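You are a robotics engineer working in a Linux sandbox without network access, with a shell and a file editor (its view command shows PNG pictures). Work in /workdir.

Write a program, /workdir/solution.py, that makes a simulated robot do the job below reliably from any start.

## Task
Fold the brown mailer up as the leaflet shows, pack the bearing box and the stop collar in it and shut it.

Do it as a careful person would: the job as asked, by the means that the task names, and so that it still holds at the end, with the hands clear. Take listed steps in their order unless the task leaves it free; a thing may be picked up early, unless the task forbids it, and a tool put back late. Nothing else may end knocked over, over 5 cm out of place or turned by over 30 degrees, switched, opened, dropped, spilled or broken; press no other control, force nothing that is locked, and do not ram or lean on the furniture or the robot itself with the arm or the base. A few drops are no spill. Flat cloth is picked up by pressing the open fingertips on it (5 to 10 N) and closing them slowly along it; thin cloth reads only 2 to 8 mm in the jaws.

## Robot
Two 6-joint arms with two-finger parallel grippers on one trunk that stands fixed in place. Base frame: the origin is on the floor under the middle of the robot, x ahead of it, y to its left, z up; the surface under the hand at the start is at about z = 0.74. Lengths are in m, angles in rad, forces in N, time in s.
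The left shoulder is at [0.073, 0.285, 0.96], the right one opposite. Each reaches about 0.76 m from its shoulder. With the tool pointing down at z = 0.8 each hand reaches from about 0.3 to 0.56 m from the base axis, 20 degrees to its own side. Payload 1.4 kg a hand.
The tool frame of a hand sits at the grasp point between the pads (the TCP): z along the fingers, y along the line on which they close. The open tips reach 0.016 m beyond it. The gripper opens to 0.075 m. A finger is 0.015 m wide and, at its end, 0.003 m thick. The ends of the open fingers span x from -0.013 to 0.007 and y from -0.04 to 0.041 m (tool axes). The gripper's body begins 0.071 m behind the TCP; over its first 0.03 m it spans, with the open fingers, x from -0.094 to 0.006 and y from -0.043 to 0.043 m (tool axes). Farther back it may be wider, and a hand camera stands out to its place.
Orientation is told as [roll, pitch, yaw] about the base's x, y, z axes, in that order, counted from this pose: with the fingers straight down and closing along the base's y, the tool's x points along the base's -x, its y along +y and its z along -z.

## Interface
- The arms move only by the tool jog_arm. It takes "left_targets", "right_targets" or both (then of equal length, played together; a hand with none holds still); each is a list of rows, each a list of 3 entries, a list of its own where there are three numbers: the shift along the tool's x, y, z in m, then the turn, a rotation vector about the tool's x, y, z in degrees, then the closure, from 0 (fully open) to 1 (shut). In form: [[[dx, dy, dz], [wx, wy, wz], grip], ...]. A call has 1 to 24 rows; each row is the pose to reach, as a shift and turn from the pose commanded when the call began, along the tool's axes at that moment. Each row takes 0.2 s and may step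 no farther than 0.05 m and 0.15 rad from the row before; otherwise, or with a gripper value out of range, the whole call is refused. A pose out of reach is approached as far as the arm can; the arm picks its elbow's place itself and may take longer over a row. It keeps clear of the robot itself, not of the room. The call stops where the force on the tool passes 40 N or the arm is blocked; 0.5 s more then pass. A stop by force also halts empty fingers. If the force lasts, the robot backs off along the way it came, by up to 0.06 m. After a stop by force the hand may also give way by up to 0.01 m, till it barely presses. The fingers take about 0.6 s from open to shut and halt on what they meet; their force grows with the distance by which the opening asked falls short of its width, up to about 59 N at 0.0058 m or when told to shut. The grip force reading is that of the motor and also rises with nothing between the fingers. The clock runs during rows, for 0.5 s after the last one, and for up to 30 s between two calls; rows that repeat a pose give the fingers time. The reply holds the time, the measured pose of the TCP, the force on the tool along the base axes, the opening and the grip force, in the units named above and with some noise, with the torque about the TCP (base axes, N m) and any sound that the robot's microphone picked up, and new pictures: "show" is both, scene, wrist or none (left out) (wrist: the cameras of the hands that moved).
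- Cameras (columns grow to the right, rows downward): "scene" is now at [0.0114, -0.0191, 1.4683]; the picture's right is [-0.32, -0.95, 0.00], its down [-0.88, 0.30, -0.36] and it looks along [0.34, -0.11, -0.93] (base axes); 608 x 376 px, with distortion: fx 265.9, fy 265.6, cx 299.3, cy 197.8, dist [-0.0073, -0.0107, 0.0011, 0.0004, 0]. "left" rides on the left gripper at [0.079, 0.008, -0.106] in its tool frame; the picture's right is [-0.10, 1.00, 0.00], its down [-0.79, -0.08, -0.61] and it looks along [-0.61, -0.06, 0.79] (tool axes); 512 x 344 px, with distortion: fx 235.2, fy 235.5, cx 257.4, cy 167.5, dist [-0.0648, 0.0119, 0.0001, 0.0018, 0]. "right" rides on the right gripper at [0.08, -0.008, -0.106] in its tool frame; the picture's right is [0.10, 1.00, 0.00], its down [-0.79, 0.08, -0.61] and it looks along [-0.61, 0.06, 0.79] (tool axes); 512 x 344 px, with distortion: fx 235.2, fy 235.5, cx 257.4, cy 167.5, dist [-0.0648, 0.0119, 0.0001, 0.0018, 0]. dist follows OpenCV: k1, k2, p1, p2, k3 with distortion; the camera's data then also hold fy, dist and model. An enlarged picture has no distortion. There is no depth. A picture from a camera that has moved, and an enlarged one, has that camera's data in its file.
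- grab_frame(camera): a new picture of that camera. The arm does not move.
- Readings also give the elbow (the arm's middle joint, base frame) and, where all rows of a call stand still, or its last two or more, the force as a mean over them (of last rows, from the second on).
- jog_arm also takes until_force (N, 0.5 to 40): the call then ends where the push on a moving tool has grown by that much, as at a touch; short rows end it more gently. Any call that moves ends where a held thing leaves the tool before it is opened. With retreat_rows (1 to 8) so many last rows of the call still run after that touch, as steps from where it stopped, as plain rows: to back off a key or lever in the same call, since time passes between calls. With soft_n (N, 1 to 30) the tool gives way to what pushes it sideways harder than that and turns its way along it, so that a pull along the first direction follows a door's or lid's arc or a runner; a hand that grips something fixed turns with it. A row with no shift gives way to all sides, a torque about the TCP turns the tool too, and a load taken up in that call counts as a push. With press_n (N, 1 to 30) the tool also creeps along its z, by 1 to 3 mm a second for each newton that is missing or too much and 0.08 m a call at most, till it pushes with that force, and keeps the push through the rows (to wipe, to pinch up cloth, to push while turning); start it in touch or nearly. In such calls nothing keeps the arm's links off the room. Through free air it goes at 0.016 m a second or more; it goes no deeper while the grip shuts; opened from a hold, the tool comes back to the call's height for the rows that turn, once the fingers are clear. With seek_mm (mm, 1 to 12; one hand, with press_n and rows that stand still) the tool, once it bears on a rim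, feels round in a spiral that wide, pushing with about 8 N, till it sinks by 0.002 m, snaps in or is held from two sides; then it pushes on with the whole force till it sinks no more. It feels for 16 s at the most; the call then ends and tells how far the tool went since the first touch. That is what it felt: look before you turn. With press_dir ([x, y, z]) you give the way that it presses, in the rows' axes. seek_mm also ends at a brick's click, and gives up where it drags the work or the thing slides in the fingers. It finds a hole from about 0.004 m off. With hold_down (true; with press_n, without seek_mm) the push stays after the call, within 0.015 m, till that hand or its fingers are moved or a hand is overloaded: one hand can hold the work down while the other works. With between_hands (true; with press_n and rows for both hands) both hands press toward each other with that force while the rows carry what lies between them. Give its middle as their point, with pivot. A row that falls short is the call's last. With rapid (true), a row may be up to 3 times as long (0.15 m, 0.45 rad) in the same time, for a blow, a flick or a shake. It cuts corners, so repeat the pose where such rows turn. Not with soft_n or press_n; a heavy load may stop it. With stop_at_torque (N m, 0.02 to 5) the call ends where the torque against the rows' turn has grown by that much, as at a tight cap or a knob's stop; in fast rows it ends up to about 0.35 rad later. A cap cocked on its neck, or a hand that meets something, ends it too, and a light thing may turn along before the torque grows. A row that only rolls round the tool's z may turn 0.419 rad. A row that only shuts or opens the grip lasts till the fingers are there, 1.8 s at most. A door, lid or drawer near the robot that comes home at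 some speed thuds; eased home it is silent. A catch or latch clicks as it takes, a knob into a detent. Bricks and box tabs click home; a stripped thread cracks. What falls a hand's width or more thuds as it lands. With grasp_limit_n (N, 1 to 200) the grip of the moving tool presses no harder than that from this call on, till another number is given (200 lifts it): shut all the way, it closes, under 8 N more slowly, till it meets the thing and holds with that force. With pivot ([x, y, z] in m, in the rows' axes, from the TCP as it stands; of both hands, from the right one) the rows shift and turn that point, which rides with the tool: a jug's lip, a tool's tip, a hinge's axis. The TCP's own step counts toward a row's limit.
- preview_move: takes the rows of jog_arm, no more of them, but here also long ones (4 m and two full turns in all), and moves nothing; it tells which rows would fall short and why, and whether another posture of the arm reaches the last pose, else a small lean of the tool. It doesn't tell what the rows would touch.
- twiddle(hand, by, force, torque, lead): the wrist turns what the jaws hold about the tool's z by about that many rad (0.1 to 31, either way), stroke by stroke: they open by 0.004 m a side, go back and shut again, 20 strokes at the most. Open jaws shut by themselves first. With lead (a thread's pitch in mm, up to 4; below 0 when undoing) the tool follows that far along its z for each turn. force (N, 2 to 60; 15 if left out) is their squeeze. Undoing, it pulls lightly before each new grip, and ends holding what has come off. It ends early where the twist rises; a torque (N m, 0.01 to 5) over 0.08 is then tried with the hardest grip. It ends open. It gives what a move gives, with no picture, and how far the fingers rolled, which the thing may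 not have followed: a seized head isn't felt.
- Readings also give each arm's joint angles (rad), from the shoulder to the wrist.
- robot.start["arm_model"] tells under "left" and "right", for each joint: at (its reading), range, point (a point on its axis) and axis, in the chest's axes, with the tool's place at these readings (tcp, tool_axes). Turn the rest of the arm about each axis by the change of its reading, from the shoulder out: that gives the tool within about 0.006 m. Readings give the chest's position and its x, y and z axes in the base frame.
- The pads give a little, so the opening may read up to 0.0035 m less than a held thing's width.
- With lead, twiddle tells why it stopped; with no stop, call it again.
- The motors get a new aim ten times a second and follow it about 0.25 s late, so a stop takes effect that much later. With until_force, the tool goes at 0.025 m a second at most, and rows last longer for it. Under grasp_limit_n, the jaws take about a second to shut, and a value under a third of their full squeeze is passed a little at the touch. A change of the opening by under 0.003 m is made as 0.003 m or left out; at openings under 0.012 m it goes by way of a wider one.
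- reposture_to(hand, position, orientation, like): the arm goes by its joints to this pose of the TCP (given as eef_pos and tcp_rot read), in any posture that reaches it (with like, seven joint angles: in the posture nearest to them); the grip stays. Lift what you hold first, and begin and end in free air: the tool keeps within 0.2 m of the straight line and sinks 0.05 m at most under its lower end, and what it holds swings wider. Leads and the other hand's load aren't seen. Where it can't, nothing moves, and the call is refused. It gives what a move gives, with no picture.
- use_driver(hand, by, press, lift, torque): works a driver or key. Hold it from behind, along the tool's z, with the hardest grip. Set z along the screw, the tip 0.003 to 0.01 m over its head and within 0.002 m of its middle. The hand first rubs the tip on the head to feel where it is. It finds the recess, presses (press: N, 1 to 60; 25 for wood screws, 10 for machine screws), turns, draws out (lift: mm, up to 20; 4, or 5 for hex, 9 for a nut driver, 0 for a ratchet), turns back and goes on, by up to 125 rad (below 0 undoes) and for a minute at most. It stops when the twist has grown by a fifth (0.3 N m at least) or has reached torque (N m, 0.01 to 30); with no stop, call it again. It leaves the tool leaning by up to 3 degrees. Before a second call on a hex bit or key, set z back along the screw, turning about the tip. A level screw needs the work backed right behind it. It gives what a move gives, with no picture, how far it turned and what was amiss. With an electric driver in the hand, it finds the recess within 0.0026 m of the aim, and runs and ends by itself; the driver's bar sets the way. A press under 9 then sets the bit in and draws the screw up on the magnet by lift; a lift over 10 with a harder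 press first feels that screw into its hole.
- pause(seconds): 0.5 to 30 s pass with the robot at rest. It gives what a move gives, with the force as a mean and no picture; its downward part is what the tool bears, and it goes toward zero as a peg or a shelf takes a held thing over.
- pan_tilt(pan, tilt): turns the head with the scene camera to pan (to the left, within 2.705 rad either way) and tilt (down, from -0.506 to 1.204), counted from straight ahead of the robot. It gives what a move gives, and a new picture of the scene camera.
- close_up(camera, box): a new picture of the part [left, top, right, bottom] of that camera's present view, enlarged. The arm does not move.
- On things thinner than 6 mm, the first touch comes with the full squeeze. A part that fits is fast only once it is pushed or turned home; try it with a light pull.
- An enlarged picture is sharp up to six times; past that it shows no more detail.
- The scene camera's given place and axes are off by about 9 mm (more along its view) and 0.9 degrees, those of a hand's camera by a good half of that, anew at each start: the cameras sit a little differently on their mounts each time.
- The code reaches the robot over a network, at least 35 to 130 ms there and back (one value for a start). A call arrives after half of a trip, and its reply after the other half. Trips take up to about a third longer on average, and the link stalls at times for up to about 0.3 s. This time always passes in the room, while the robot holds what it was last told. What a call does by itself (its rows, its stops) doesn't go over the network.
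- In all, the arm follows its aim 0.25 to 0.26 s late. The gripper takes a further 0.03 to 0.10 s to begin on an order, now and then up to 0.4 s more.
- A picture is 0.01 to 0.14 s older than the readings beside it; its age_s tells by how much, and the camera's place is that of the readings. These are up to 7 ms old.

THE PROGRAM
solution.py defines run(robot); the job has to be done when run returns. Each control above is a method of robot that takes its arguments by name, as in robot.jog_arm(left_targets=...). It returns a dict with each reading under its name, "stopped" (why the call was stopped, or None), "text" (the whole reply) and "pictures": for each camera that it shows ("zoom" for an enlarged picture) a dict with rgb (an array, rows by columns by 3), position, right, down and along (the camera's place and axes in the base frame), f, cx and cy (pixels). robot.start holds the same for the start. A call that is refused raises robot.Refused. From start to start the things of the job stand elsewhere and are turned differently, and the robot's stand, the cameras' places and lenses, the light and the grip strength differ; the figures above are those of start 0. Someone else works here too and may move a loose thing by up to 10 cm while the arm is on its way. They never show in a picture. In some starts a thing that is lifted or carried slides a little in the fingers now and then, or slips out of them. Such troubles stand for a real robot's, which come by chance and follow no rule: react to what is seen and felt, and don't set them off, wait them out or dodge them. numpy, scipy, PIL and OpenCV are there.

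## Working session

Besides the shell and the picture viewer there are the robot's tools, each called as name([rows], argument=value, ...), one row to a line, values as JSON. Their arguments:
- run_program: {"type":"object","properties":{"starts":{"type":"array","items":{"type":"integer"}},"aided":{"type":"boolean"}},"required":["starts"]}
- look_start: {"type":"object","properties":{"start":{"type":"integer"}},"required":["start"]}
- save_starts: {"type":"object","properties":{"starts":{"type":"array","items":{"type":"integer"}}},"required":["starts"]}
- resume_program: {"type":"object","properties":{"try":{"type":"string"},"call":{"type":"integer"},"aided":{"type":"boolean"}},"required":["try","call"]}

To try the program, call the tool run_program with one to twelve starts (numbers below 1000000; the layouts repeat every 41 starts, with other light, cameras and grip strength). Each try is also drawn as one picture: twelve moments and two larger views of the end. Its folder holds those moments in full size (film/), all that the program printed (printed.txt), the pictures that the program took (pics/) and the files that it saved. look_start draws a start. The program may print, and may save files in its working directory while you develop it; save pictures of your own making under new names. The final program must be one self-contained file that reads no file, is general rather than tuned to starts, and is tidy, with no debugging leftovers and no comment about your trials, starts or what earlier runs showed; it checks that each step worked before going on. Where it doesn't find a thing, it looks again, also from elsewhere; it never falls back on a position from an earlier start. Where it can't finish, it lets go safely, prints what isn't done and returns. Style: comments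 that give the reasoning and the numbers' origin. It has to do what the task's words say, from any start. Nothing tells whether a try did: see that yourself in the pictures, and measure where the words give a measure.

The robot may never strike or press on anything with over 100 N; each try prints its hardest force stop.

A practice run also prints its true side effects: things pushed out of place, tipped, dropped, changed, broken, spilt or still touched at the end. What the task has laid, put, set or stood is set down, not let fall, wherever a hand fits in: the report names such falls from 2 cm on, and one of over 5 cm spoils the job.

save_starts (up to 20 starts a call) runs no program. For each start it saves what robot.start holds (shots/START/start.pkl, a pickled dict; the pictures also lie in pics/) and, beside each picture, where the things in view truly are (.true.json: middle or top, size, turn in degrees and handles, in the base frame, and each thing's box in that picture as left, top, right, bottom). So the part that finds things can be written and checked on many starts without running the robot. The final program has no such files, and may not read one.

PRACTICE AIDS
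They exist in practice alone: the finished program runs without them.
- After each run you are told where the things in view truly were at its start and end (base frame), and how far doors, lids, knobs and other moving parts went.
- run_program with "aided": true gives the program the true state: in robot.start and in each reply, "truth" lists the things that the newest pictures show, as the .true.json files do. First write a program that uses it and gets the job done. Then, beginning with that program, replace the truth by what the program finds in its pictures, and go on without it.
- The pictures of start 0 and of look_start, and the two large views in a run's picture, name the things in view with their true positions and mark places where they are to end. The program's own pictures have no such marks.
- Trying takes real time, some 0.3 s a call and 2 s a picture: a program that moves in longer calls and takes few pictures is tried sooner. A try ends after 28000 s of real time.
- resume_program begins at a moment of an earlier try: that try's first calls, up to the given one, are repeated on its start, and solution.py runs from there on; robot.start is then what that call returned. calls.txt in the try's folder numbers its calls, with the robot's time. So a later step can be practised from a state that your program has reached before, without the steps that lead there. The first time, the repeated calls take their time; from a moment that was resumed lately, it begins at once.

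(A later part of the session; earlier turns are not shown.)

```bash
cd /workdir && cat src/d_vision.py src/e_calib.py src/e_bench.py src/dev.py
```

```text
from c_mailer import *  #DEV


# ---------------------------------------------------------------- pictures

class Picture:
    """A picture with its lens, the pose that the robot tells for it, and what the robot hides."""

    def __init__(self, data):
        rgb = data['rgb'].astype(np.float32)
        greys = rgb[::4, ::4][abs(warmth(rgb[::4, ::4])) < 0.08]
        grey = np.median(greys, 0) + 1 if len(greys) > 300 else np.ones(3, np.float32)
        self.rgb = rgb * (grey.mean() / grey)       # takes out the camera's colour cast
        self.size = self.rgb.shape[:2]
        self.focal = vec(data['f'], data.get('fy') or data['f'])
        self.centre = vec(data['cx'], data['cy'])
        self.lens = np.array(data['dist'] if data.get('dist') is not None else np.zeros(5), float)
        axes = Rotation.from_matrix(np.column_stack([data['right'], data['down'], data['along']]))
        self.told = pose(axes.as_matrix(), 1000 * np.asarray(data['position']))
        self.pose = self.told
        self.hidden = np.zeros(self.size, np.uint8)
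        # Red less blue tells card from bench, robot and leaflet, and mixes linearly at an edge.
        self.brown = cv2.GaussianBlur(self.rgb[..., 0] - self.rgb[..., 2], (0, 0), 0.6)

    def pixels(self, points):
        """Projects points given in the camera's axes; those far out of view stay just outside."""
        xy = points[:, :2] / np.maximum(points[:, 2:], 5)
        xy /= np.maximum(np.linalg.norm(xy, axis=1, keepdims=True) / 1.8, 1)
        (x, y), (k1, k2, p1, p2, k3) = xy.T, self.lens
        r = x * x + y * y
        skew = np.column_stack([2 * p1 * x * y + p2 * (r + 2 * x * x), p1 * (r + 2 * y * y) + 2 * p2 * x * y])
        return self.centre + self.focal * (xy * (1 + k1 * r + k2 * r * r + k3 * r ** 3)[:, None] + skew)

    def project(self, points):
        return self.pixels(apply(inverse(self.pose), points))

    def lookup(self, image, pixels, outside):
        i = np.round(pixels).astype(int)
        inside = (i >= 3).all(1) & (i[:, 0] < self.size[1] - 3) & (i[:, 1] < self.size[0] - 3)
        return np.where(inside, image[np.clip(i[:, 1], 0, self.size[0] - 1),
                                      np.clip(i[:, 0], 0, self.size[1] - 1)], outside)

    def hide(self, solids, margin):
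        """Marks where these parts of the robot stand in the picture."""
        self.hidden[:] = 0
        for solid in solids:
            points = apply(inverse(self.pose), solid)
            if points[:, 2].min() > 15:
                cv2.fillConvexPoly(self.hidden, cv2.convexHull(self.pixels(points).astype(np.int32)), 1)
        self.hidden = cv2.dilate(self.hidden, np.ones((2 * margin + 1, 2 * margin + 1), np.uint8))

    def from_above(self, grid, height):
        """Colours at the grid's cells on a level plane, and which of them are in sight."""
        pixels = self.project(np.column_stack([grid.points, np.full(len(grid.points), TABLE + height)]))
        seen = self.lookup(self.hidden, pixels, 1).reshape(grid.shape) == 0
        pixels = pixels.astype(np.float32).reshape(*grid.shape, 2)
        return cv2.remap(cv2.GaussianBlur(self.rgb, (0, 0), 0.6), pixels, None, cv2.INTER_LINEAR), seen


class Grid:
    """Cells on the bench; the first index runs along the base's x, the second along its y."""

    def __init__(self, low, high, step):
        self.low, self.step = np.asarray(low, float), step
        x, y = np.meshgrid(*(np.arange(a, b, step) for a, b in zip(low, high)), indexing='ij')
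        self.shape, self.points = x.shape, np.column_stack([x.ravel(), y.ravel()])

    def point(self, index):
        return self.low + self.step * np.asarray(index)

    def index(self, point):
        return (np.asarray(point)[..., :2] - self.low) / self.step

    def lookup(self, image, points):
        i = np.clip(np.round(self.index(points)).astype(int), 0, np.array(self.shape) - 1)
        return image[i[..., 0], i[..., 1]]

    def distance(self, mask):
        """How far each cell lies outside the mask; below zero inside it."""
        mask = (mask > 0).astype(np.uint8)
        outside, inside = (np.minimum(cv2.distanceTransform(m, cv2.DIST_L2, 5), 1000) for m in (1 - mask, mask))
        return self.step * (outside - inside)

    def fill(self, outlines):
        mask = np.zeros(self.shape, np.uint8)
        for outline in outlines:
            cv2.fillPoly(mask, [np.round(8 * self.index(outline)[:, ::-1]).astype(np.int32)], 1, shift=3)
        return mask


def warmth(rgb):
    """About 0.15 for card, 0.45 for brass, 0 for grey things and -0.35 for the bearing box's blue."""
    return (rgb[..., 0] - rgb[..., 2]) / (rgb.sum(-1) + 15)


def footprint(place, angles):
    """Outlines of all panels as seen from straight above."""
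    return [apply(on_table(place) @ T, RINGS[name]) for name, T in panel_poses(angles).items()]


def match_blank(picture, centre, reach, yaws):
    """Best place of the flat blank within reach of centre, and the share of it that is seen brown."""
    step, radius = 4, 310
    grid = Grid(centre - reach - radius, centre + reach + radius + 1, step)
    rgb, seen = picture.from_above(grid, CARD)
    votes = np.where(warmth(rgb) > 0.08, 1, -0.5).astype(np.float32) * seen
    stencil, best = Grid((-radius, -radius), (radius + 1, radius + 1), step), (-1, None)
    for yaw in yaws:
        mask = stencil.fill(footprint((0, 0, yaw), {}))
        weights = 2 * mask.astype(np.float32) - cv2.dilate(mask, np.ones((9, 9), np.uint8))
        scores = cv2.matchTemplate(votes, weights, cv2.TM_CCORR) / mask.sum()
        if scores.max() > best[0]:
            best = scores.max(), vec(*grid.point(np.unravel_index(scores.argmax(), scores.shape)) + radius, yaw)
    return best[1], best[0]


def card_silhouette(picture, poses):
    """Points of the card that should stand against the background: (panel, points, picture normals)."""
    cover = np.zeros(picture.size, np.uint8)
    for name, T in poses.items():
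        for z in (-CARD / 2, 0, CARD / 2):
            ring = picture.pixels(apply(T, RINGS[name] + z * UP))
            cv2.fillPoly(cover, [np.round(8 * ring).astype(np.int32)], 1, shift=3)
    found = []
    for name, T in poses.items():
        points, outward = EDGES[name]
        normals = picture_normals(picture, T, points, outward, UP)
        across = picture.pixels(apply(T, points + UP)) - picture.pixels(apply(T, points))
        points = points + CARD / 2 * np.sign(np.sum(across * normals, 1))[:, None] * UP    # the face that sticks out
        pixels = picture.pixels(apply(T, points))
        free = (apply(T, points)[:, 2] > 30) & (picture.lookup(picture.hidden, pixels, 1) == 0)
        for ahead in (2.5, 4):
            free &= picture.lookup(cover, pixels + ahead * normals, 1) == 0
        found.append((name, points[free], normals[free]))
    return found


def picture_normals(picture, T, points, outward, face):
    """Unit normals in the picture of edges that lie in a face."""
    here = picture.pixels(apply(T, points))
    along = picture.pixels(apply(T, points + np.cross(outward, face))) - here
    normals = along[:, ::-1] * (1, -1) / (np.linalg.norm(along, axis=1, keepdims=True) + 1e-9)
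    return normals * np.sign(np.sum((picture.pixels(apply(T, points + outward)) - here) * normals, 1))[:, None]


# Outer edge and end of an open finger, as (y, z) in the plane x = 6 that faces the hand camera.
FINGER_EDGE = [(37.5, 15), (39.9, 15), (42, 6), (44.8, -14), (57, -40)]


def finger_silhouette(picture, poses):
    """Like card_silhouette for the open fingers; the card is behind them, so the normals point in."""
    points, outward = [], []
    for a, b in zip(FINGER_EDGE, FINGER_EDGE[1:]):
        a, b = vec(6, *a), vec(6, *b)
        for share in np.linspace(0.25, 0.75, 3):
            points += [a + share * (b - a), (a + share * (b - a)) * (1, -1, 1)]
            outward += [np.cross((1, 0, 0), unit(b - a)), np.cross((1, 0, 0), unit(b - a)) * (1, -1, 1)]
    points = np.array(points)
    return [('hand', points, -picture_normals(picture, poses['hand'], points, np.array(outward), (1, 0, 0)))]


def seek_edges(picture, pixels, normals, reach):
    """How far along each normal the brown falls off most steeply; nan where it does not."""
    steps = np.arange(-reach - 1.5, reach + 1.6, 0.5)
    line = pixels[:, None] + steps[None, :, None] * normals[:, None]
    along = (normals[:, ::-1] * (-1, 1))[:, None]
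    profile = sum(cv2.remap(picture.brown, (line + k * along).astype(np.float32), None, cv2.INTER_LINEAR,
                            borderMode=cv2.BORDER_REPLICATE) for k in (-1, 0, 1)) / 3
    fall, steps = profile[:, :-4] - profile[:, 4:], steps[2:-2]
    best = np.clip(np.argmax(fall * (1 - 0.3 * (steps / reach) ** 2), 1), 1, len(steps) - 2)
    a, b, c = (fall[np.arange(len(fall)), best + k] for k in (-1, 0, 1))
    offset = steps[best] + 0.25 * np.clip((a - c) / np.minimum(a - 2 * b + c, -1e-6), -2, 2)
    return np.where((b > 6) & (abs(offset) < reach), offset, np.nan)    # 6 is well over the grain


class EdgeFit:
    """Moves a model until its silhouette lies on the brown edges of the pictures.

    model(x) gives, for each picture, the poses of its parts in that camera's axes. The search
    narrows from round to round, and edges far from the model count less and less."""

    def __init__(self, pictures, model, start, spread, reaches, silhouette=card_silhouette):
        start, spread = np.array(start, float), np.array(spread, float)
        self.x, self.weight = start.copy(), np.zeros((len(start), len(start)))
        self.hits, self.samples = {}, {}
        for reach in reaches:
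            edges, self.samples = [], {}
            for k, (picture, poses) in enumerate(zip(pictures, model(self.x))):
                for name, points, normals in silhouette(picture, poses):
                    self.samples[name] = self.samples.get(name, 0) + len(points)
                    if len(points):
                        pixels = picture.pixels(apply(poses[name], points))
                        offset = seek_edges(picture, pixels, normals, reach)
                        ok = np.isfinite(offset)
                        edges.append((k, name, points[ok], (pixels + offset[:, None] * normals)[ok], normals[ok]))
            if not sum(len(edge[2]) for edge in edges):
                return

            def misses(x):
                poses = model(x)
                return [np.sum((pictures[k].pixels(apply(poses[k][name], points)) - pixels) * normals, 1)
                        for k, name, points, pixels, normals in edges]

            miss, step, scale = np.concatenate(misses(self.x)), np.zeros(len(start)), max(reach / 4, 0.5)
            slopes = np.column_stack([(np.concatenate(misses(self.x + 0.01 * d)) - miss) / 0.01
                                      for d in np.diag(spread)])
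            for _ in range(6):
                trust = 0.5 / scale ** 2 / (1 + ((miss + slopes @ step) / scale) ** 2) ** 2
                weight = slopes.T @ (slopes * trust[:, None])
                step = -np.linalg.solve(weight + np.eye(len(start)),
                                        slopes.T @ (trust * miss) + (self.x - start) / spread)
            self.x, self.weight = self.x + step * spread, weight / np.outer(spread, spread)
        for edge, miss in zip(edges, misses(self.x)):
            self.hits[edge[1]] = self.hits.get(edge[1], 0) + int(np.sum(abs(miss) < 1.5))

    def count(self, names=None):
        return sum(self.hits.get(name, 0) for name in names or self.hits)

    def share(self, names=None):
        """Share of the expected edge points that were found where the model has them."""
        return self.count(names) / max(sum(self.samples.get(name, 0) for name in names or self.samples), 1)

    def whitener(self, floor):
        """Matrix that turns an error in x into units of its uncertainty, which is at least floor."""
        loose = np.linalg.inv(self.weight + 1e-4 * np.eye(len(self.x)))
        return np.linalg.cholesky(np.linalg.inv(loose + np.diag(np.square(floor)))).T
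from d_vision import *  #DEV


# ---------------------------------------------------------------- calibration

SCENE_SPREAD = vec(7, 7, 8, 0.7, 0.7, 0.7)      # the scene camera's stated 9 mm and 0.9 degrees
SIGHT_FLOOR = vec(0.5, 0.5, 0.5, 0.1, 0.1, 0.1)  # play in the joints, which no model removes


class Calibration:
    """Finds the errors of both arms and all cameras from views of the flat blank.

    The blank is a target of known shape, so each view gives the camera's pose over it. The
    fingers in the same view give the camera's pose on the hand. All views together, with the
    errors' usual spread, fix one frame in which arms and cameras agree to a millimetre or two."""

    def __init__(self, arms):
        self.arms, self.scene = arms, np.zeros(6)
        self.places, self.sights, self.mounts = [], [], []

    def camera(self, picture, scene=None, errors=None):
        """True pose of the camera that took the picture."""
        if picture.arm is None:
            return picture.told @ nudge(self.scene if scene is None else scene)
        errors = picture.arm.errors if errors is None else errors[picture.arm.name]
        return picture.arm.true_pose(picture.joints, errors) @ picture.mount @ nudge(errors[12:])

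    def add(self, picture):
        """Takes in a view of the blank at the newest place; tells whether it was of use."""
        place = self.places[-1]
        seen_at, _ = match_blank(picture, place[:2], 48, place[2] + np.arange(-6, 7, 2))
        flat, best = panel_poses({}), None
        for guess in (seen_at, place):
            camera = inverse(on_table(guess)) @ picture.pose
            for reaches in ((14, 9, 5), (5, 3, 2, 2)):
                fit = EdgeFit([picture], lambda x: [{n: inverse(camera @ nudge(x)) @ T for n, T in flat.items()}],
                              np.zeros(6), (15, 15, 15, 3, 3, 3), reaches)
                camera = camera @ nudge(fit.x)
            if best is None or fit.count() > best[0].count():
                best = fit, camera
            if fit.share() > 0.85:
                break
        fit, camera = best
        log('sight', picture.arm and picture.arm.name, fit.count(), round(fit.share(), 2))  #DEV
        if fit.count() < 50 or fit.share() < 0.65:
            return False
        self.sights.append((picture, len(self.places) - 1, camera, fit.whitener(SIGHT_FLOOR)))
        if picture.arm is not None:
            fit = EdgeFit([picture], lambda x: [{'hand': inverse(picture.mount @ nudge(x))}],
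                          picture.arm.errors[12:], ARM_SPREAD[12:], (14, 8, 4, 2), finger_silhouette)
            log('  fingers', fit.count(), fit.x.round(1))  #DEV
            if fit.count() >= 18:
                self.mounts.append((picture.arm.name, fit.x, fit.whitener((1, 1, 1, 0.1, 0.1, 0.1))))
        self.adjust()
        return True

    def adjust(self):
        usual = np.concatenate([np.zeros(6), ARM_USUAL, ARM_USUAL] + self.places)
        spread = np.concatenate([SCENE_SPREAD, ARM_SPREAD, ARM_SPREAD] + [vec(100, 100, 20)] * len(self.places))

        def split(z):
            x = usual + z * spread
            return x[:6], {'left': x[6:24], 'right': x[24:42]}, list(x[42:].reshape(-1, 3))

        def misfit(z):
            scene, errors, places = split(z)
            return np.concatenate(
                [white @ as_nudge(inverse(on_table(places[k]) @ camera) @ self.camera(picture, scene, errors))
                 for picture, k, camera, white in self.sights]
                + [white @ (errors[name][12:] - mount) for name, mount, white in self.mounts] + [z])

        now = np.concatenate([self.scene, self.arms['left'].errors, self.arms['right'].errors] + self.places)
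        result = least_squares(misfit, (now - usual) / spread, loss='soft_l1', f_scale=2, max_nfev=6)
        self.scene, errors, self.places = split(result.x)
        self.cost = result.cost  #DEV
        for name, arm in self.arms.items():
            arm.errors = errors[name]
from e_calib import *  #DEV


# ---------------------------------------------------------------- the bench and the goods

def opened(mask, size):
    return cv2.morphologyEx(mask.astype(np.uint8), cv2.MORPH_OPEN, np.ones((size, size), np.uint8))


def largest_hull(mask, whole=False):
    """The convex hull of the largest patch of a mask, or of the whole of it, as a mask."""
    hull = np.zeros(mask.shape, np.uint8)
    patches, _ = cv2.findContours(mask, cv2.RETR_EXTERNAL, cv2.CHAIN_APPROX_SIMPLE)
    if patches:
        cv2.fillConvexPoly(hull, cv2.convexHull(np.vstack(patches) if whole else max(patches, key=cv2.contourArea)), 1)
    return hull


class Bench:
    """Maps of how far each spot lies inside the bench top and away from the leaflet.

    The top is the large dark patch round the blank. Floor and wall are over twice as bright,
    and the leaflet, which stands within the top's outline, is four times as bright."""

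    def __init__(self, picture, place):
        self.grid = Grid((0, -900), (1100, 900), 4)
        rgb, seen = picture.from_above(self.grid, 0)
        blank = self.grid.distance(self.grid.fill(footprint(place, {})))
        light = rgb.sum(-1) / np.median(rgb.sum(-1)[seen & (blank > 20) & (blank < 80)])
        slope = np.hypot(*np.gradient(np.log(cv2.GaussianBlur(light, (0, 0), 1) + 0.05)))
        even = seen & (light < 1.7) & (slope < 0.045)       # floor in shadow is dark too, but beyond a step
        top = largest_hull(opened(even | (blank < 20), 13))         # legs and rails are under 52 mm thick
        top = largest_hull(top & (even | (blank < 0)), True)
        self.inside = -self.grid.distance(top)
        leaflet = largest_hull(opened(seen & (light > 2.8) & (blank > 8) & (self.inside > 8), 3))
        self.from_leaflet = self.grid.distance(leaflet)

    def margin(self, points):
        return self.grid.lookup(self.inside, points)

    def leaflet_gap(self, points):
        return self.grid.lookup(self.from_leaflet, points)


class Item:
    """One of the two goods: its shape, its tint in a picture and where it was last seen."""

    def __init__(self, name, rim, height, tint, squeeze):
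        self.name, self.tint, self.squeeze = name, tint, squeeze
        self.corners = np.array([(x, y, z) for x, y in rim for z in (0, height)], float)
        self.height, self.width = height, 2 * self.corners[:, 0].max()
        self.round = len(rim) > 4
        self.place = None

    def tinted(self, rgb):
        """Half the item's own warmth keeps clear of both card and bench."""
        return warmth(rgb) / self.tint > 0.55

    def spot(self, picture, bench, around=None, reach=130):
        """Rough place of the patch that has the item's tint and about its size, or None."""
        grid = Grid((100, -700), (800, 700), 3) if around is None else Grid(around[:2] - reach, around[:2] + reach, 2)
        rgb, seen = picture.from_above(grid, 0.7 * self.height)
        likely = (bench.leaflet_gap(grid.points) > 0) & (bench.margin(grid.points) > -70)
        mask = opened(self.tinted(rgb) & seen & likely.reshape(grid.shape), 2)
        _, _, boxes, middles = cv2.connectedComponentsWithStats(cv2.dilate(mask, np.ones((3, 3), np.uint8)))
        fitting = [(box[4], k) for k, box in enumerate(boxes) if k and
                   box[4] * grid.step ** 2 > 300 and max(box[2:4]) * grid.step < 2 * self.width]
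        return grid.point(middles[max(fitting)[1]][::-1]) if fitting else None

    def fit(self, picture, spot, floor=0):
        """Exact place of the item near spot, or None if the patch there has not its outline.

        The patch's extent in 36 directions is compared with that of the item's shape; directions
        in which the robot or the picture's edge cuts it off are left out."""
        def shape(place):
            return picture.project(apply(on_table(place), self.corners + floor * UP))

        near = np.zeros(picture.size, np.uint8)
        region = picture.project(block((-60, 60), (-60, 60), (0, self.height)) + (*spot[:2], TABLE))
        cv2.fillConvexPoly(near, cv2.convexHull(region.astype(np.int32)), 1)
        rgb = cv2.GaussianBlur(picture.rgb, (0, 0), 1)
        own = self.tinted(rgb) & (near > 0) & (picture.hidden == 0)
        if own.sum() < 40:
            return None
        if not self.round:      # half of the box's top is a white label, twice as bright as its blue
            white = (rgb.min(-1) > 0.95 * np.median(rgb[own].max(-1))) & (abs(warmth(rgb)) < 0.07)
            own |= white & (near > 0) & (picture.hidden == 0)
        pixels = np.argwhere(largest_hull(opened(own, 2)))[:, ::-1].astype(float)
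        if len(pixels) < 40:
            return None
        ways = np.array([(cos(a), sin(a)) for a in range(0, 360, 10)])
        extent, ends = (pixels @ ways.T).max(0), pixels[(pixels @ ways.T).argmax(0)]
        free = np.all([picture.lookup(picture.hidden, ends + 3 * way, 1) == 0 for way in ways[::4]], 0)
        if free.sum() < 14:
            return None
        scale = np.ptp(shape((*spot[:2], 0)) @ ways.T, axis=0).min() / self.width      # pixels to the mm

        def misfit(place):
            return ((shape(place) @ ways.T).max(0) - extent)[free] / scale

        best = min((least_squares(misfit, (*spot[:2], yaw), loss='soft_l1', max_nfev=25)
                    for yaw in ((0,) if self.round else (0, 30, 60))), key=lambda result: result.cost)
        miss = np.percentile(abs(best.fun), 80)
        log('  item', self.name, best.x.round(1), 'miss', round(miss, 1), free.sum())  #DEV
        return best.x if miss < 2 + 1.5 / scale else None


def goods():
    """Sizes as measured in pictures. The carton is gripped gently, the heavy brass ring firmly."""
    return [Item('bearing box', [(27, 27), (-27, 27), (-27, -27), (27, -27)], 18, -0.33, 14),
            Item('stop collar', arc(0, 0, 22, 0, 345, 24), 17, 0.45, 25)]
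import numpy as np
np.set_printoptions(precision=2,suppress=True,linewidth=200,legacy='1.25')
_f=None; ECHO=False
def log(*a):
    global _f
    if ECHO: print(*a); return
    if _f is None: _f=open('log.txt','a')
    print(*a,file=_f,flush=True)
```

```bash
cd /workdir && cat dry.py plan.py p1.py rr vv; ls runs; ls runs/032_start17; ./rr 60
```

```text
#!/usr/bin/env python3
"""dry.py [start]: runs solution.py on a kinematic fake robot (no pictures) to catch errors, REACH and NEAR."""
import sys,os,pickle,runpy; sys.path.insert(0,'/workdir/src'); os.makedirs('/tmp/dry',exist_ok=True)
import dev; dev.ECHO=True
from g_job import *
import g_job,f_rig
class Fake:
    Refused=Exception
    def __init__(s,start): s.start=start; s.r=dict(start); s.arms={h:Arm(h) for h in SIDE}; s.T={h:s.arms[h].chain(s.arms[h].joints(start))[0] for h in SIDE}
    def jog_arm(s,**k):
        r=dict(s.r,stopped=None,text='',truth=[])
        for h in SIDE:
            rows=k.get(h+'_targets')
            if not rows: continue
            assert len(rows)<=24; prev=np.eye(4)
            for sh,w,g in rows:
                N=nudge(np.r_[1000*np.array(sh),w]); d=as_nudge(inverse(prev)@N); assert np.linalg.norm(d[:3])<=50 and np.linalg.norm(d[3:])<=8.59,d; prev=N
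            s.T[h]=s.T[h]@N; q=s.arms[h].solve(s.T[h])[0]; k_=-SIDE[h]
            r[h+'_joint angles']=np.radians([k_*q[0],q[1],0,q[2],q[3],k_*q[4]+90,k_*q[5]]); r[h+'_grip_width']=.075*(1-g) if g<1 else getattr(s,'held',0)
            r[h+'_contact_force']=r[h+'_mean force']=[0,0,0]
        r['t']=s.r['t']+.2*len(rows or k.get('left_targets'))+.7; s.r=r; return r
    def pause(s,**k): return s.r
    def pan_tilt(s,**k): return s.r
st=pickle.load(open(f'/workdir/shots/{sys.argv[1] if len(sys.argv)>1 else 17}/start.pkl','rb')); fake=Fake(st)
old=Job.restore
def restore(robot,run,n):
    j=old(robot,run,n); robot.r=dict(j.rig.reply); robot.T=dict(j.rig.commanded); return j
Job.restore=staticmethod(restore)
for n in ('snap','peek','st','save','locate'): setattr(Job,n,lambda *a,**k:None)
Job.dry=True; Rig.point=lambda s,h:s.way[h].point
os.chdir('/tmp/dry'); runpy.run_path('/workdir/solution.py')['run'](fake); print('dry ok, t=%.0f'%fake.r['t'])
import sys; sys.path.insert(0,'/workdir/src')
from f_rig import *
from scipy.ndimage import distance_transform_edt
from scipy.spatial import ConvexHull,cKDTree
def surf(S,d):
    H=ConvexHull(S); out=[]
    for t in H.simplices:
        a,b,c=S[t]; n=int(max(np.linalg.norm(b-a),np.linalg.norm(c-a),np.linalg.norm(c-b))/d*1.5)+1
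        out+=[a+(b-a)*i/n+(c-a)*j/n for i in range(n+1) for j in range(n+1-i)]
    out=np.array(out); _,i=np.unique(np.round(out/d),axis=0,return_index=True); return out[i]
_H={}
def handpts(w):
    if w not in _H:
        S=hand_solids(w); _H[w]=np.vstack([surf(s,d) for s,d in zip(S,[4,4,6,8]*2+[9,14,10,10])]).astype(np.float32)
    return _H[w]
def _fill(n):
    P=np.array(PANELS[n][3],np.float32); g=Grid(P.min(0),P.max(0)+1,2); m=g.fill([P]).ravel()>0
    return np.column_stack([g.points[m],np.zeros(m.sum())])
FILL={n:_fill(n) for n in PANELS}
LO=vec(-260,-200,-6); RES=3.; SH=(174,170,85)
def field(A,skip=(),extra=None):
    P=np.vstack([apply(T,FILL[n]) for n,T in panel_poses(A).items() if n not in skip]+([extra] if extra is not None else []))
    i=np.round((P-LO)/RES).astype(int); i=i[((i>=0)&(i<SH)).all(1)]; V=np.ones(SH,bool); V[tuple(i.T)]=False
    return (distance_transform_edt(V)*RES-1.5).astype(np.float32)
def vmargin(hand,Rs,ps):
    sh=vec(60,300*SIDE[hand],960); w=ps-Rs@LINKS[5]-sh; sw=np.arctan2(w[:,1],w[:,0]); c,s=np.cos(sw)[:,None],np.sin(sw)[:,None]
    M0=c*Rs[:,0]+s*Rs[:,1]; M1=-s*Rs[:,0]+c*Rs[:,1]; M2=Rs[:,2]; pit=np.arctan2(M0[:,2],M2[:,2])%(2*np.pi)
    u=np.hypot(w[:,0],w[:,1])-20-74*np.sin(pit); v=w[:,2]-74*np.cos(pit); a,b=264,np.hypot(60,245); st=(u*u+v*v-a*a-b*b)/(2*a*b); e=np.arccos(np.clip(st,-1,1))
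    q2=np.arctan2(u,v)-np.arctan2(b*np.sin(e),a+b*np.cos(e)); q3=e+np.arctan2(60,245)
    q=np.degrees(np.column_stack([sw,q2,q3,pit-q2-q3,np.arcsin(np.clip(-M1[:,2],-1,1)),np.arctan2(M1[:,0],M1[:,1])])); q[:,3]=wrap(q[:,3])
    m=np.minimum(np.minimum(q-JOINT_LOW,JOINT_HIGH-q).min(1),np.degrees(e)-15-100*np.maximum(abs(st)-1,0))
    wp=sh+np.column_stack([(u+20)*c[:,0],(u+20)*s[:,0],v])
    return m,wp,q
L=np.array([(x,y,r) for x in range(-90,91,10) for y in range(-90,91,10) if np.hypot(x,y)<=90 for r in range(-120,166,15)],float)
def mats(L): return np.array([attitude(*l) for l in L])
RL=mats(L)
def score(hand,places,Rs,pt,A,w=0,finger=0,skip=(),other=None,ok=None,leaflet=None,detail=False,F=None,t0=10):
    pt=vec(*pt); off=vec(0,finger*w/2,TIP); H=handpts(w)-off; t=np.linalg.norm(H,axis=1); H=H[t>t0]; wt=np.clip(t[t>t0]/50,0,1)
    S=np.full(len(Rs),-50.); mm=np.full(len(Rs),99.); WP=[]
    for pl in places:
        T=on_table(pl); m,wp,q=vmargin(hand,T[:3,:3]@Rs,apply(T,pt-Rs@off)); mm=np.minimum(mm,m); WP.append(wp)
    sel=(mm>-3)|detail
    if ok: sel&=ok(Rs)
    if not sel.any(): return S
    X=np.einsum('nij,kj->nki',Rs[sel].astype(np.float32),H.astype(np.float32))+pt.astype(np.float32)
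    if F is None: F=field(A,skip)
    i=np.round((X-LO)/RES).astype(np.int16); ins=((i>=0)&(i<SH)).all(2); i=np.clip(i,0,np.array(SH)-1)
    parts={'card':(np.where(ins,F[i[...,0],i[...,1],i[...,2]],99)/wt).min(1),'table':(X[...,2]/wt).min(1),'ik':mm[sel]*2}
    sh=np.full(sel.sum(),99.); Xs=X[:,::4]
    for pl,wp in zip(places,WP):
        Xw=apply(on_table(pl),Xs); d=lambda Y:np.linalg.norm(np.maximum(np.maximum(SHELF.min(0)-Y,Y-SHELF.max(0)),0),axis=-1)
        sh=np.minimum(sh,np.minimum(d(Xw).min(1)-12,d(wp[sel])-55)); parts['table']=np.minimum(parts['table'],wp[sel][:,2]-TABLE-50)
    parts['shelf']=sh
    if other is not None: parts['other']=cKDTree(other).query(Xs.reshape(-1,3),distance_upper_bound=70)[0].reshape(Xs.shape[:2]).min(1).clip(0,70)-15
    if leaflet: parts['leaflet']=(leaflet+.2*X[...,2]-X[...,1]).min(1)
    if detail: return {k:np.round(v).astype(int).tolist() for k,v in parts.items()}|{'q':q.round().astype(int).tolist()}
    S[sel]=np.min(list(parts.values()),0); return S
def held(pt,lean,w=0,finger=0): 
    R=attitude(*lean); return (handpts(w)-vec(0,finger*w/2,TIP))@R.T+vec(*pt)
def dp(hand,places,steps,cap=16,lam=.04,**k):
    Ss=[score(hand,places,RL,**{**k,**s}) for s in steps]; C=lambda S:np.maximum(cap-S,0)**2/10
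    idx=[np.argsort(-S)[:900] for S in Ss]; idx=[i[S[i]>-50] if (S[i]>-50).any() else i for i,S in zip(idx,Ss)]; cost=C(Ss[0][idx[0]])+.002*np.abs(L[idx[0]]).sum(1); back=[]
    for a,b,S in zip(idx,idx[1:],Ss[1:]):
        D=np.linalg.norm(L[b][:,None]-L[a][None],axis=2); M=cost[None]+lam*D+lam*D**2/15; back.append(M.argmin(1)); cost=M.min(1)+C(S[b])
    j=cost.argmin(); path=[j]
    for B in back[::-1]: j=B[j]; path.append(j)
    for s,S,i,j in zip(steps,Ss,idx,path[::-1]):
        d=score(hand,places,RL[i[j]][None],**{**k,**s,'ok':None},detail=True)
        print(np.round(s['pt']).astype(int),L[i[j]].astype(int),'score %.0f best %.0f'%(S[i[j]],S.max()),' '.join(f'{n}={v[0]}' for n,v in d.items()))
def on(name,A,x,y,z=0): return apply(panel_poses(A)[name],(x,y,z))
def nrm(name,A): return -panel_poses(A)[name][:3,2]
def show(hand,places,pt,A,lean,**k):
    d=score(hand,places,attitude(*lean)[None],pt,A,detail=True,**k); print(np.round(pt).astype(int),np.round(lean).astype(int),' '.join(f'{n}={v[0]}' for n,v in d.items()))
def dp2(hand,places,steps,cap=14,lam=.04,**k):
    """steps carry their own candidates: Rs, labels"""
    Ss=[];C=lambda S:np.maximum(cap-S,0)**2/10
    for s in steps:
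        a={**k,**s}; a.pop('labels'); ex=a.pop('extra',0); Rs=a.pop('Rs'); S=score(hand,places,Rs,**a); Ss.append((S,C(S)+ex))
    cost=Ss[0][1]; back=[]
    for a,b,(S,c) in zip(steps,steps[1:],Ss[1:]):
        tr=b['Rs'].reshape(-1,9)@a['Rs'].reshape(-1,9).T; D=np.degrees(np.arccos(np.clip((tr-1)/2,-1,1)))
        M=cost[None]+lam*D+lam*D**2/15; back.append(M.argmin(1)); cost=M.min(1)+c
    j=cost.argmin(); path=[j]
    for B in back[::-1]: j=B[j]; path.append(j)
    for s,(S,c),j in zip(steps,Ss,path[::-1]):
        a={**k,**s,'ok':None}; lab=a.pop('labels')[j]; R=a.pop('Rs')[j]; a.pop('extra',0)
        d=score(hand,places,R[None],**a,detail=True)
        print(lab,np.round(s['pt']).astype(int),attitude_of(R).round().astype(int),'S %.0f/%.0f'%(S[j],S.max()),' '.join(f'{n}={v[0]}' for n,v in d.items()).replace(', ',','))
def fork(psi,flip=1):
    # tool axes in a right-hand flap's flat frame; back vector from +x turned toward +y by psi; flip=1: camera toward -y
    z=-vec(cos(psi),sin(psi),0); x=flip*vec(sin(psi),-cos(psi),0); return np.column_stack([x,np.cross(z,x),z])
from plan import *
a=Arm('right')
for pl in ((430,0,-90),(460,0,-90),(430,-60,-90),(460,-60,-90),(460,-60,-105),(460,-60,-75)):
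  out=vec(0,-1,0); r=[]
  for ex in (55,):
   for lean in (-20,0,15,25):
    level=rot(lean*out)@attitude(0,0,90)
    r.append([round(float(a.solve(Way.at(pl,(ex,-49,3),attitude_of(rot(t*np.cross(out,UP))@level),62,-1).pose)[1])) for t in (20,24,28)])
  print(pl,r, attitude_of(rot(25*out)@attitude(0,0,90)))
#!/bin/bash
# rr [nlines] [nruns]: log of the newest run(s)
for d in $(ls -dt /workdir/runs/*/ | head -${2:-1} | sort); do echo $d; tr -s ' ' < $d/log.txt | sed 's/\[ /[/g; s/ \]/]/g; s/\. / /g; s/\.\]/]/g' | grep -v -E "${X:-^NOTHING}" | tail -${1:-60}; done; date +%d.%H:%M
#!/bin/bash
d=$(ls -dt /workdir/runs/*/ | head -1); G=0.6 /workdir/mont.py ${1:-3} ${2:-0.7} $d/[0-9]*${3}.png
002_start7
003_start9
004_start9
005_start9
006_start9
007_start9
008_start9
009_start17
010_start17
011_start17
012_start17
013_start17
014_start17
015_start11
015_start13
015_start18
016_start17
016_start9
017_start17
018_start17
019_start17
020_start17
021_start17
022_start17
023_start17
024_start17
025_start17
026_start17
027_start17
028_start12
028_start14
028_start16
028_start3
028_start5
029_start14
029_start16
029_start3
029_start5
030_start17
031_start17
032_start17
183_rightfront.png
191_rightback.png
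196_end.png
calls.txt
film
film.png
log.txt
pics
printed.txt
solution.py
state_175.pkl
state_196.pkl
/workdir/runs/032_start17/
151 263s dragged l [-238.2 79.7 2.4] e[6 -19 -1] F[0.7 -3 4.4] w0.0 r [141.9 111.7 2.8] e[8 -23 -0] F[1.3 -3.2 4.4] w0.0 | LBE=-1 RBE=-1 RLW=20 M[423, -11, 742] -91.0
locate [432.9 -8.1 -87.4 63.7] moved [2.9 -2.1 3.6] 212 0.91 | LBE=-1 RBE=-1 RLW=20 M[428, -9, 741] -88.0
156 274s down r [63.9 -49.9 3.7] e[9 -1 -1] F[0.5 6.9 26] w73.8 | BW=61 LBE=-1 RBE=-1 RLW=20 M[428, -9, 741] -88.0
157 276s closed r [63.8 -59.9 1] e[9 -11 -4] F[-0.3 2.5 26.7] w61.4 | BW=61 LBE=-1 RBE=-1 RLW=20 M[424, -10, 742] -89.0
158 278s tilted r [64.1 -70.1 8.4] e[9 -21 4] F[0.7 -3 26.7] w59.5 | BW=61 FW=32 LBE=-1 RBE=-1 RLW=20 M[424, -10, 741] -89.0
163 290s hold l [-54.5 7.1 2] e[-2 -3 -1] F[0.5 -0.2 25.9] w39.6 | BW=61 FW=8 LBE=-1 M[424, -10, 741] -89.0
164 292s under r [62.8 -122.4 3.1] e[3 -6 -1] F[1.4 -2.1 1] w50.2 | BW=61 FW=8 LBE=-1 M[424, -10, 741] -89.0
165 295s 85 r [69.9 -97.3 38] e[10 -35 -14] F[1.4 -8.9 2.5] w50.7 | BW=61 FW=47 LBE=-1 M[429, -11, 741] -86.0
166 297s back r [65.2 -110 18.6] e[5 -4 -2] F[0.2 -0.5 0.8] w50.3 | BW=61 FW=21 LBE=-1 M[429, -11, 741] -86.0
169 304s hold l [-198.3 -6.1 0.8] e[-3 -6 -2] F[0 -1.3 27.8] w69.9 | FW=21 LBE=-1 RBE=-1 M[432, -10, 742] -86.0
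170 307s th (40, 55, 70, 90) r [49.7 -78.4 39.4] e[20 -20 -13] F[2.6 -3.9 -0.2] w50.4 | BW=61 FW=46 LBE=-1 LOW=1 RBE=-1 M[446, -10, 743] -82.0 tilt 1
171 308s th (110,) r [51.4 -64.8 38] e[21 -24 -11] F[2.6 -4.7 0.2] w23.1 | BW=61 FW=49 LBE=-1 RBE=-1 M[456, -8, 742] -80.0
172 310s th (130,) r [44.1 -38.3 35.9] e[14 -13 -5] F[1.4 -2.6 0.7] w9.7 | BW=61 FW=70 LBE=-1 RBE=-1 M[458, -7, 742] -79.0
173 311s th (145,) r [40.4 -35.9 21.8] e[10 -20 -10] F[1 -3.5 0.2] w9.7 | BW=61 FW=71 LBE=-1 RBE=-1 M[458, -7, 742] -79.0
174 312s th (155,) r [37.8 -35.1 14.4] e[8 -24 -10] F[1 -4.4 0.7] w9.7 | BW=61 FW=73 LBE=-1 RBE=-1 M[458, -7, 742] -79.0
175 314s back r [32.3 -79.4 83.4] e[2 -0 -3] F[0.4 0.4 -1] w50.1 | BW=61 FW=38 LBE=-1 RBE=-1 ROW=1 M[458, -7, 742] -79.0
SAVED 175 
178 322s front (0, 20, 40, 60) r [114.8 -32.8 31.2] e[0 -2 1] F[0.4 -0.4 -0.5] w0.0 | FW=45 LBE=-1 RBE=-1 RFE=29 M[460, -7, 742] -79.0
179 324s front (80, 100, 120) r [101.4 -29.9 20.9] e[27 -4 -11] F[9.8 -1.1 2.1] w0.0 | FW=51 LBE=-1 LOW=1 RBE=-1 RFE=54 M[459, -6, 743] -79.0 tilt 1
180 325s front (135, 150) r [97.4 -40.2 12.1] e[40 -2 -16] F[13.1 -0.1 1.6] w0.0 | FW=44 LBE=-1 RBE=-1 RFE=65 M[455, -2, 742] -80.0
181 326s front (160,) r [95.5 -46.9 12.7] e[41 -3 -14] F[10.9 -1 2.2] w0.0 | FW=43 LBE=-1 RBE=-1 RFE=73 M[452, -2, 742] -81.0
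182 327s front (170,) r [94.1 -54 12] e[43 -3 -13] F[10.2 -0.9 2.6] w0.0 | FW=41 LBE=-1 RBE=-1 RFE=77 M[448, -1, 742] -82.0
184 330s free r [128.1 5.9 87] e[-1 -1 -4] F[-0.3 0 -0.7] w0.0 | FW=38 LBE=-1 RBE=-1 RFE=38 RLW=20 ROW=1 M[452, 0, 742] -81.0
NEAR 185 {'table right': 12}
186 334s back (0, 20, 40, 60) r [111 32.4 35.5] e[-3 -5 1] F[0.7 0.5 -0.8] w0.0 | FW=38 LBE=-1 RBE=-1 RFE=38 RLW=20 ROW=1 M[452, 0, 742] -81.0
187 337s back (80, 100, 120) r [71.8 33.5 37.7] e[-3 1 0] F[0.6 0.3 0.1] w0.0 | BW=61 FW=38 LBE=-1 RBE=-1 RFE=38 ROW=1 M[452, 0, 742] -81.0
188 338s back (135, 150) r [55.9 50.6 40.3] e[-2 6 9] F[0.8 -0 -0.5] w0.0 | BW=61 FW=38 LBE=-1 RBE=-1 RFE=38 RLW=20 ROW=1 M[452, 0, 742] -81.0
189 339s back (160,) r [55.1 52.6 32.7] e[1 3 4] F[-0.3 -0.8 -0.2] w0.0 | BW=61 FW=38 LBE=-1 RBE=-1 RFE=38 RLW=20 ROW=1 M[452, 0, 742] -81.0
190 340s back (170,) r [53.3 60.3 31.9] e[2 5 6] F[0.3 -0.2 0.4] w0.0 | BW=61 FW=38 LBE=-1 RBE=-1 RFE=38 RLW=20 ROW=1 M[452, 0, 742] -81.0
192 344s free r [128.3 3.2 99.4] e[-0 1 -3] F[-0.2 -0.2 -1.8] w0.0 | LBE=-1 RBE=-1 RFE=38 RLW=20 ROW=1 M[452, 0, 742] -81.0
locate [431.4 0.3 -87.7] moved [-1.6 8.4 -0.3] 35 0.13 | LBE=-1 RBE=-1 RFE=38 RLW=20 ROW=1 M[453, 0, 742] -81.0
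SAVED 196 
28.03:47
```

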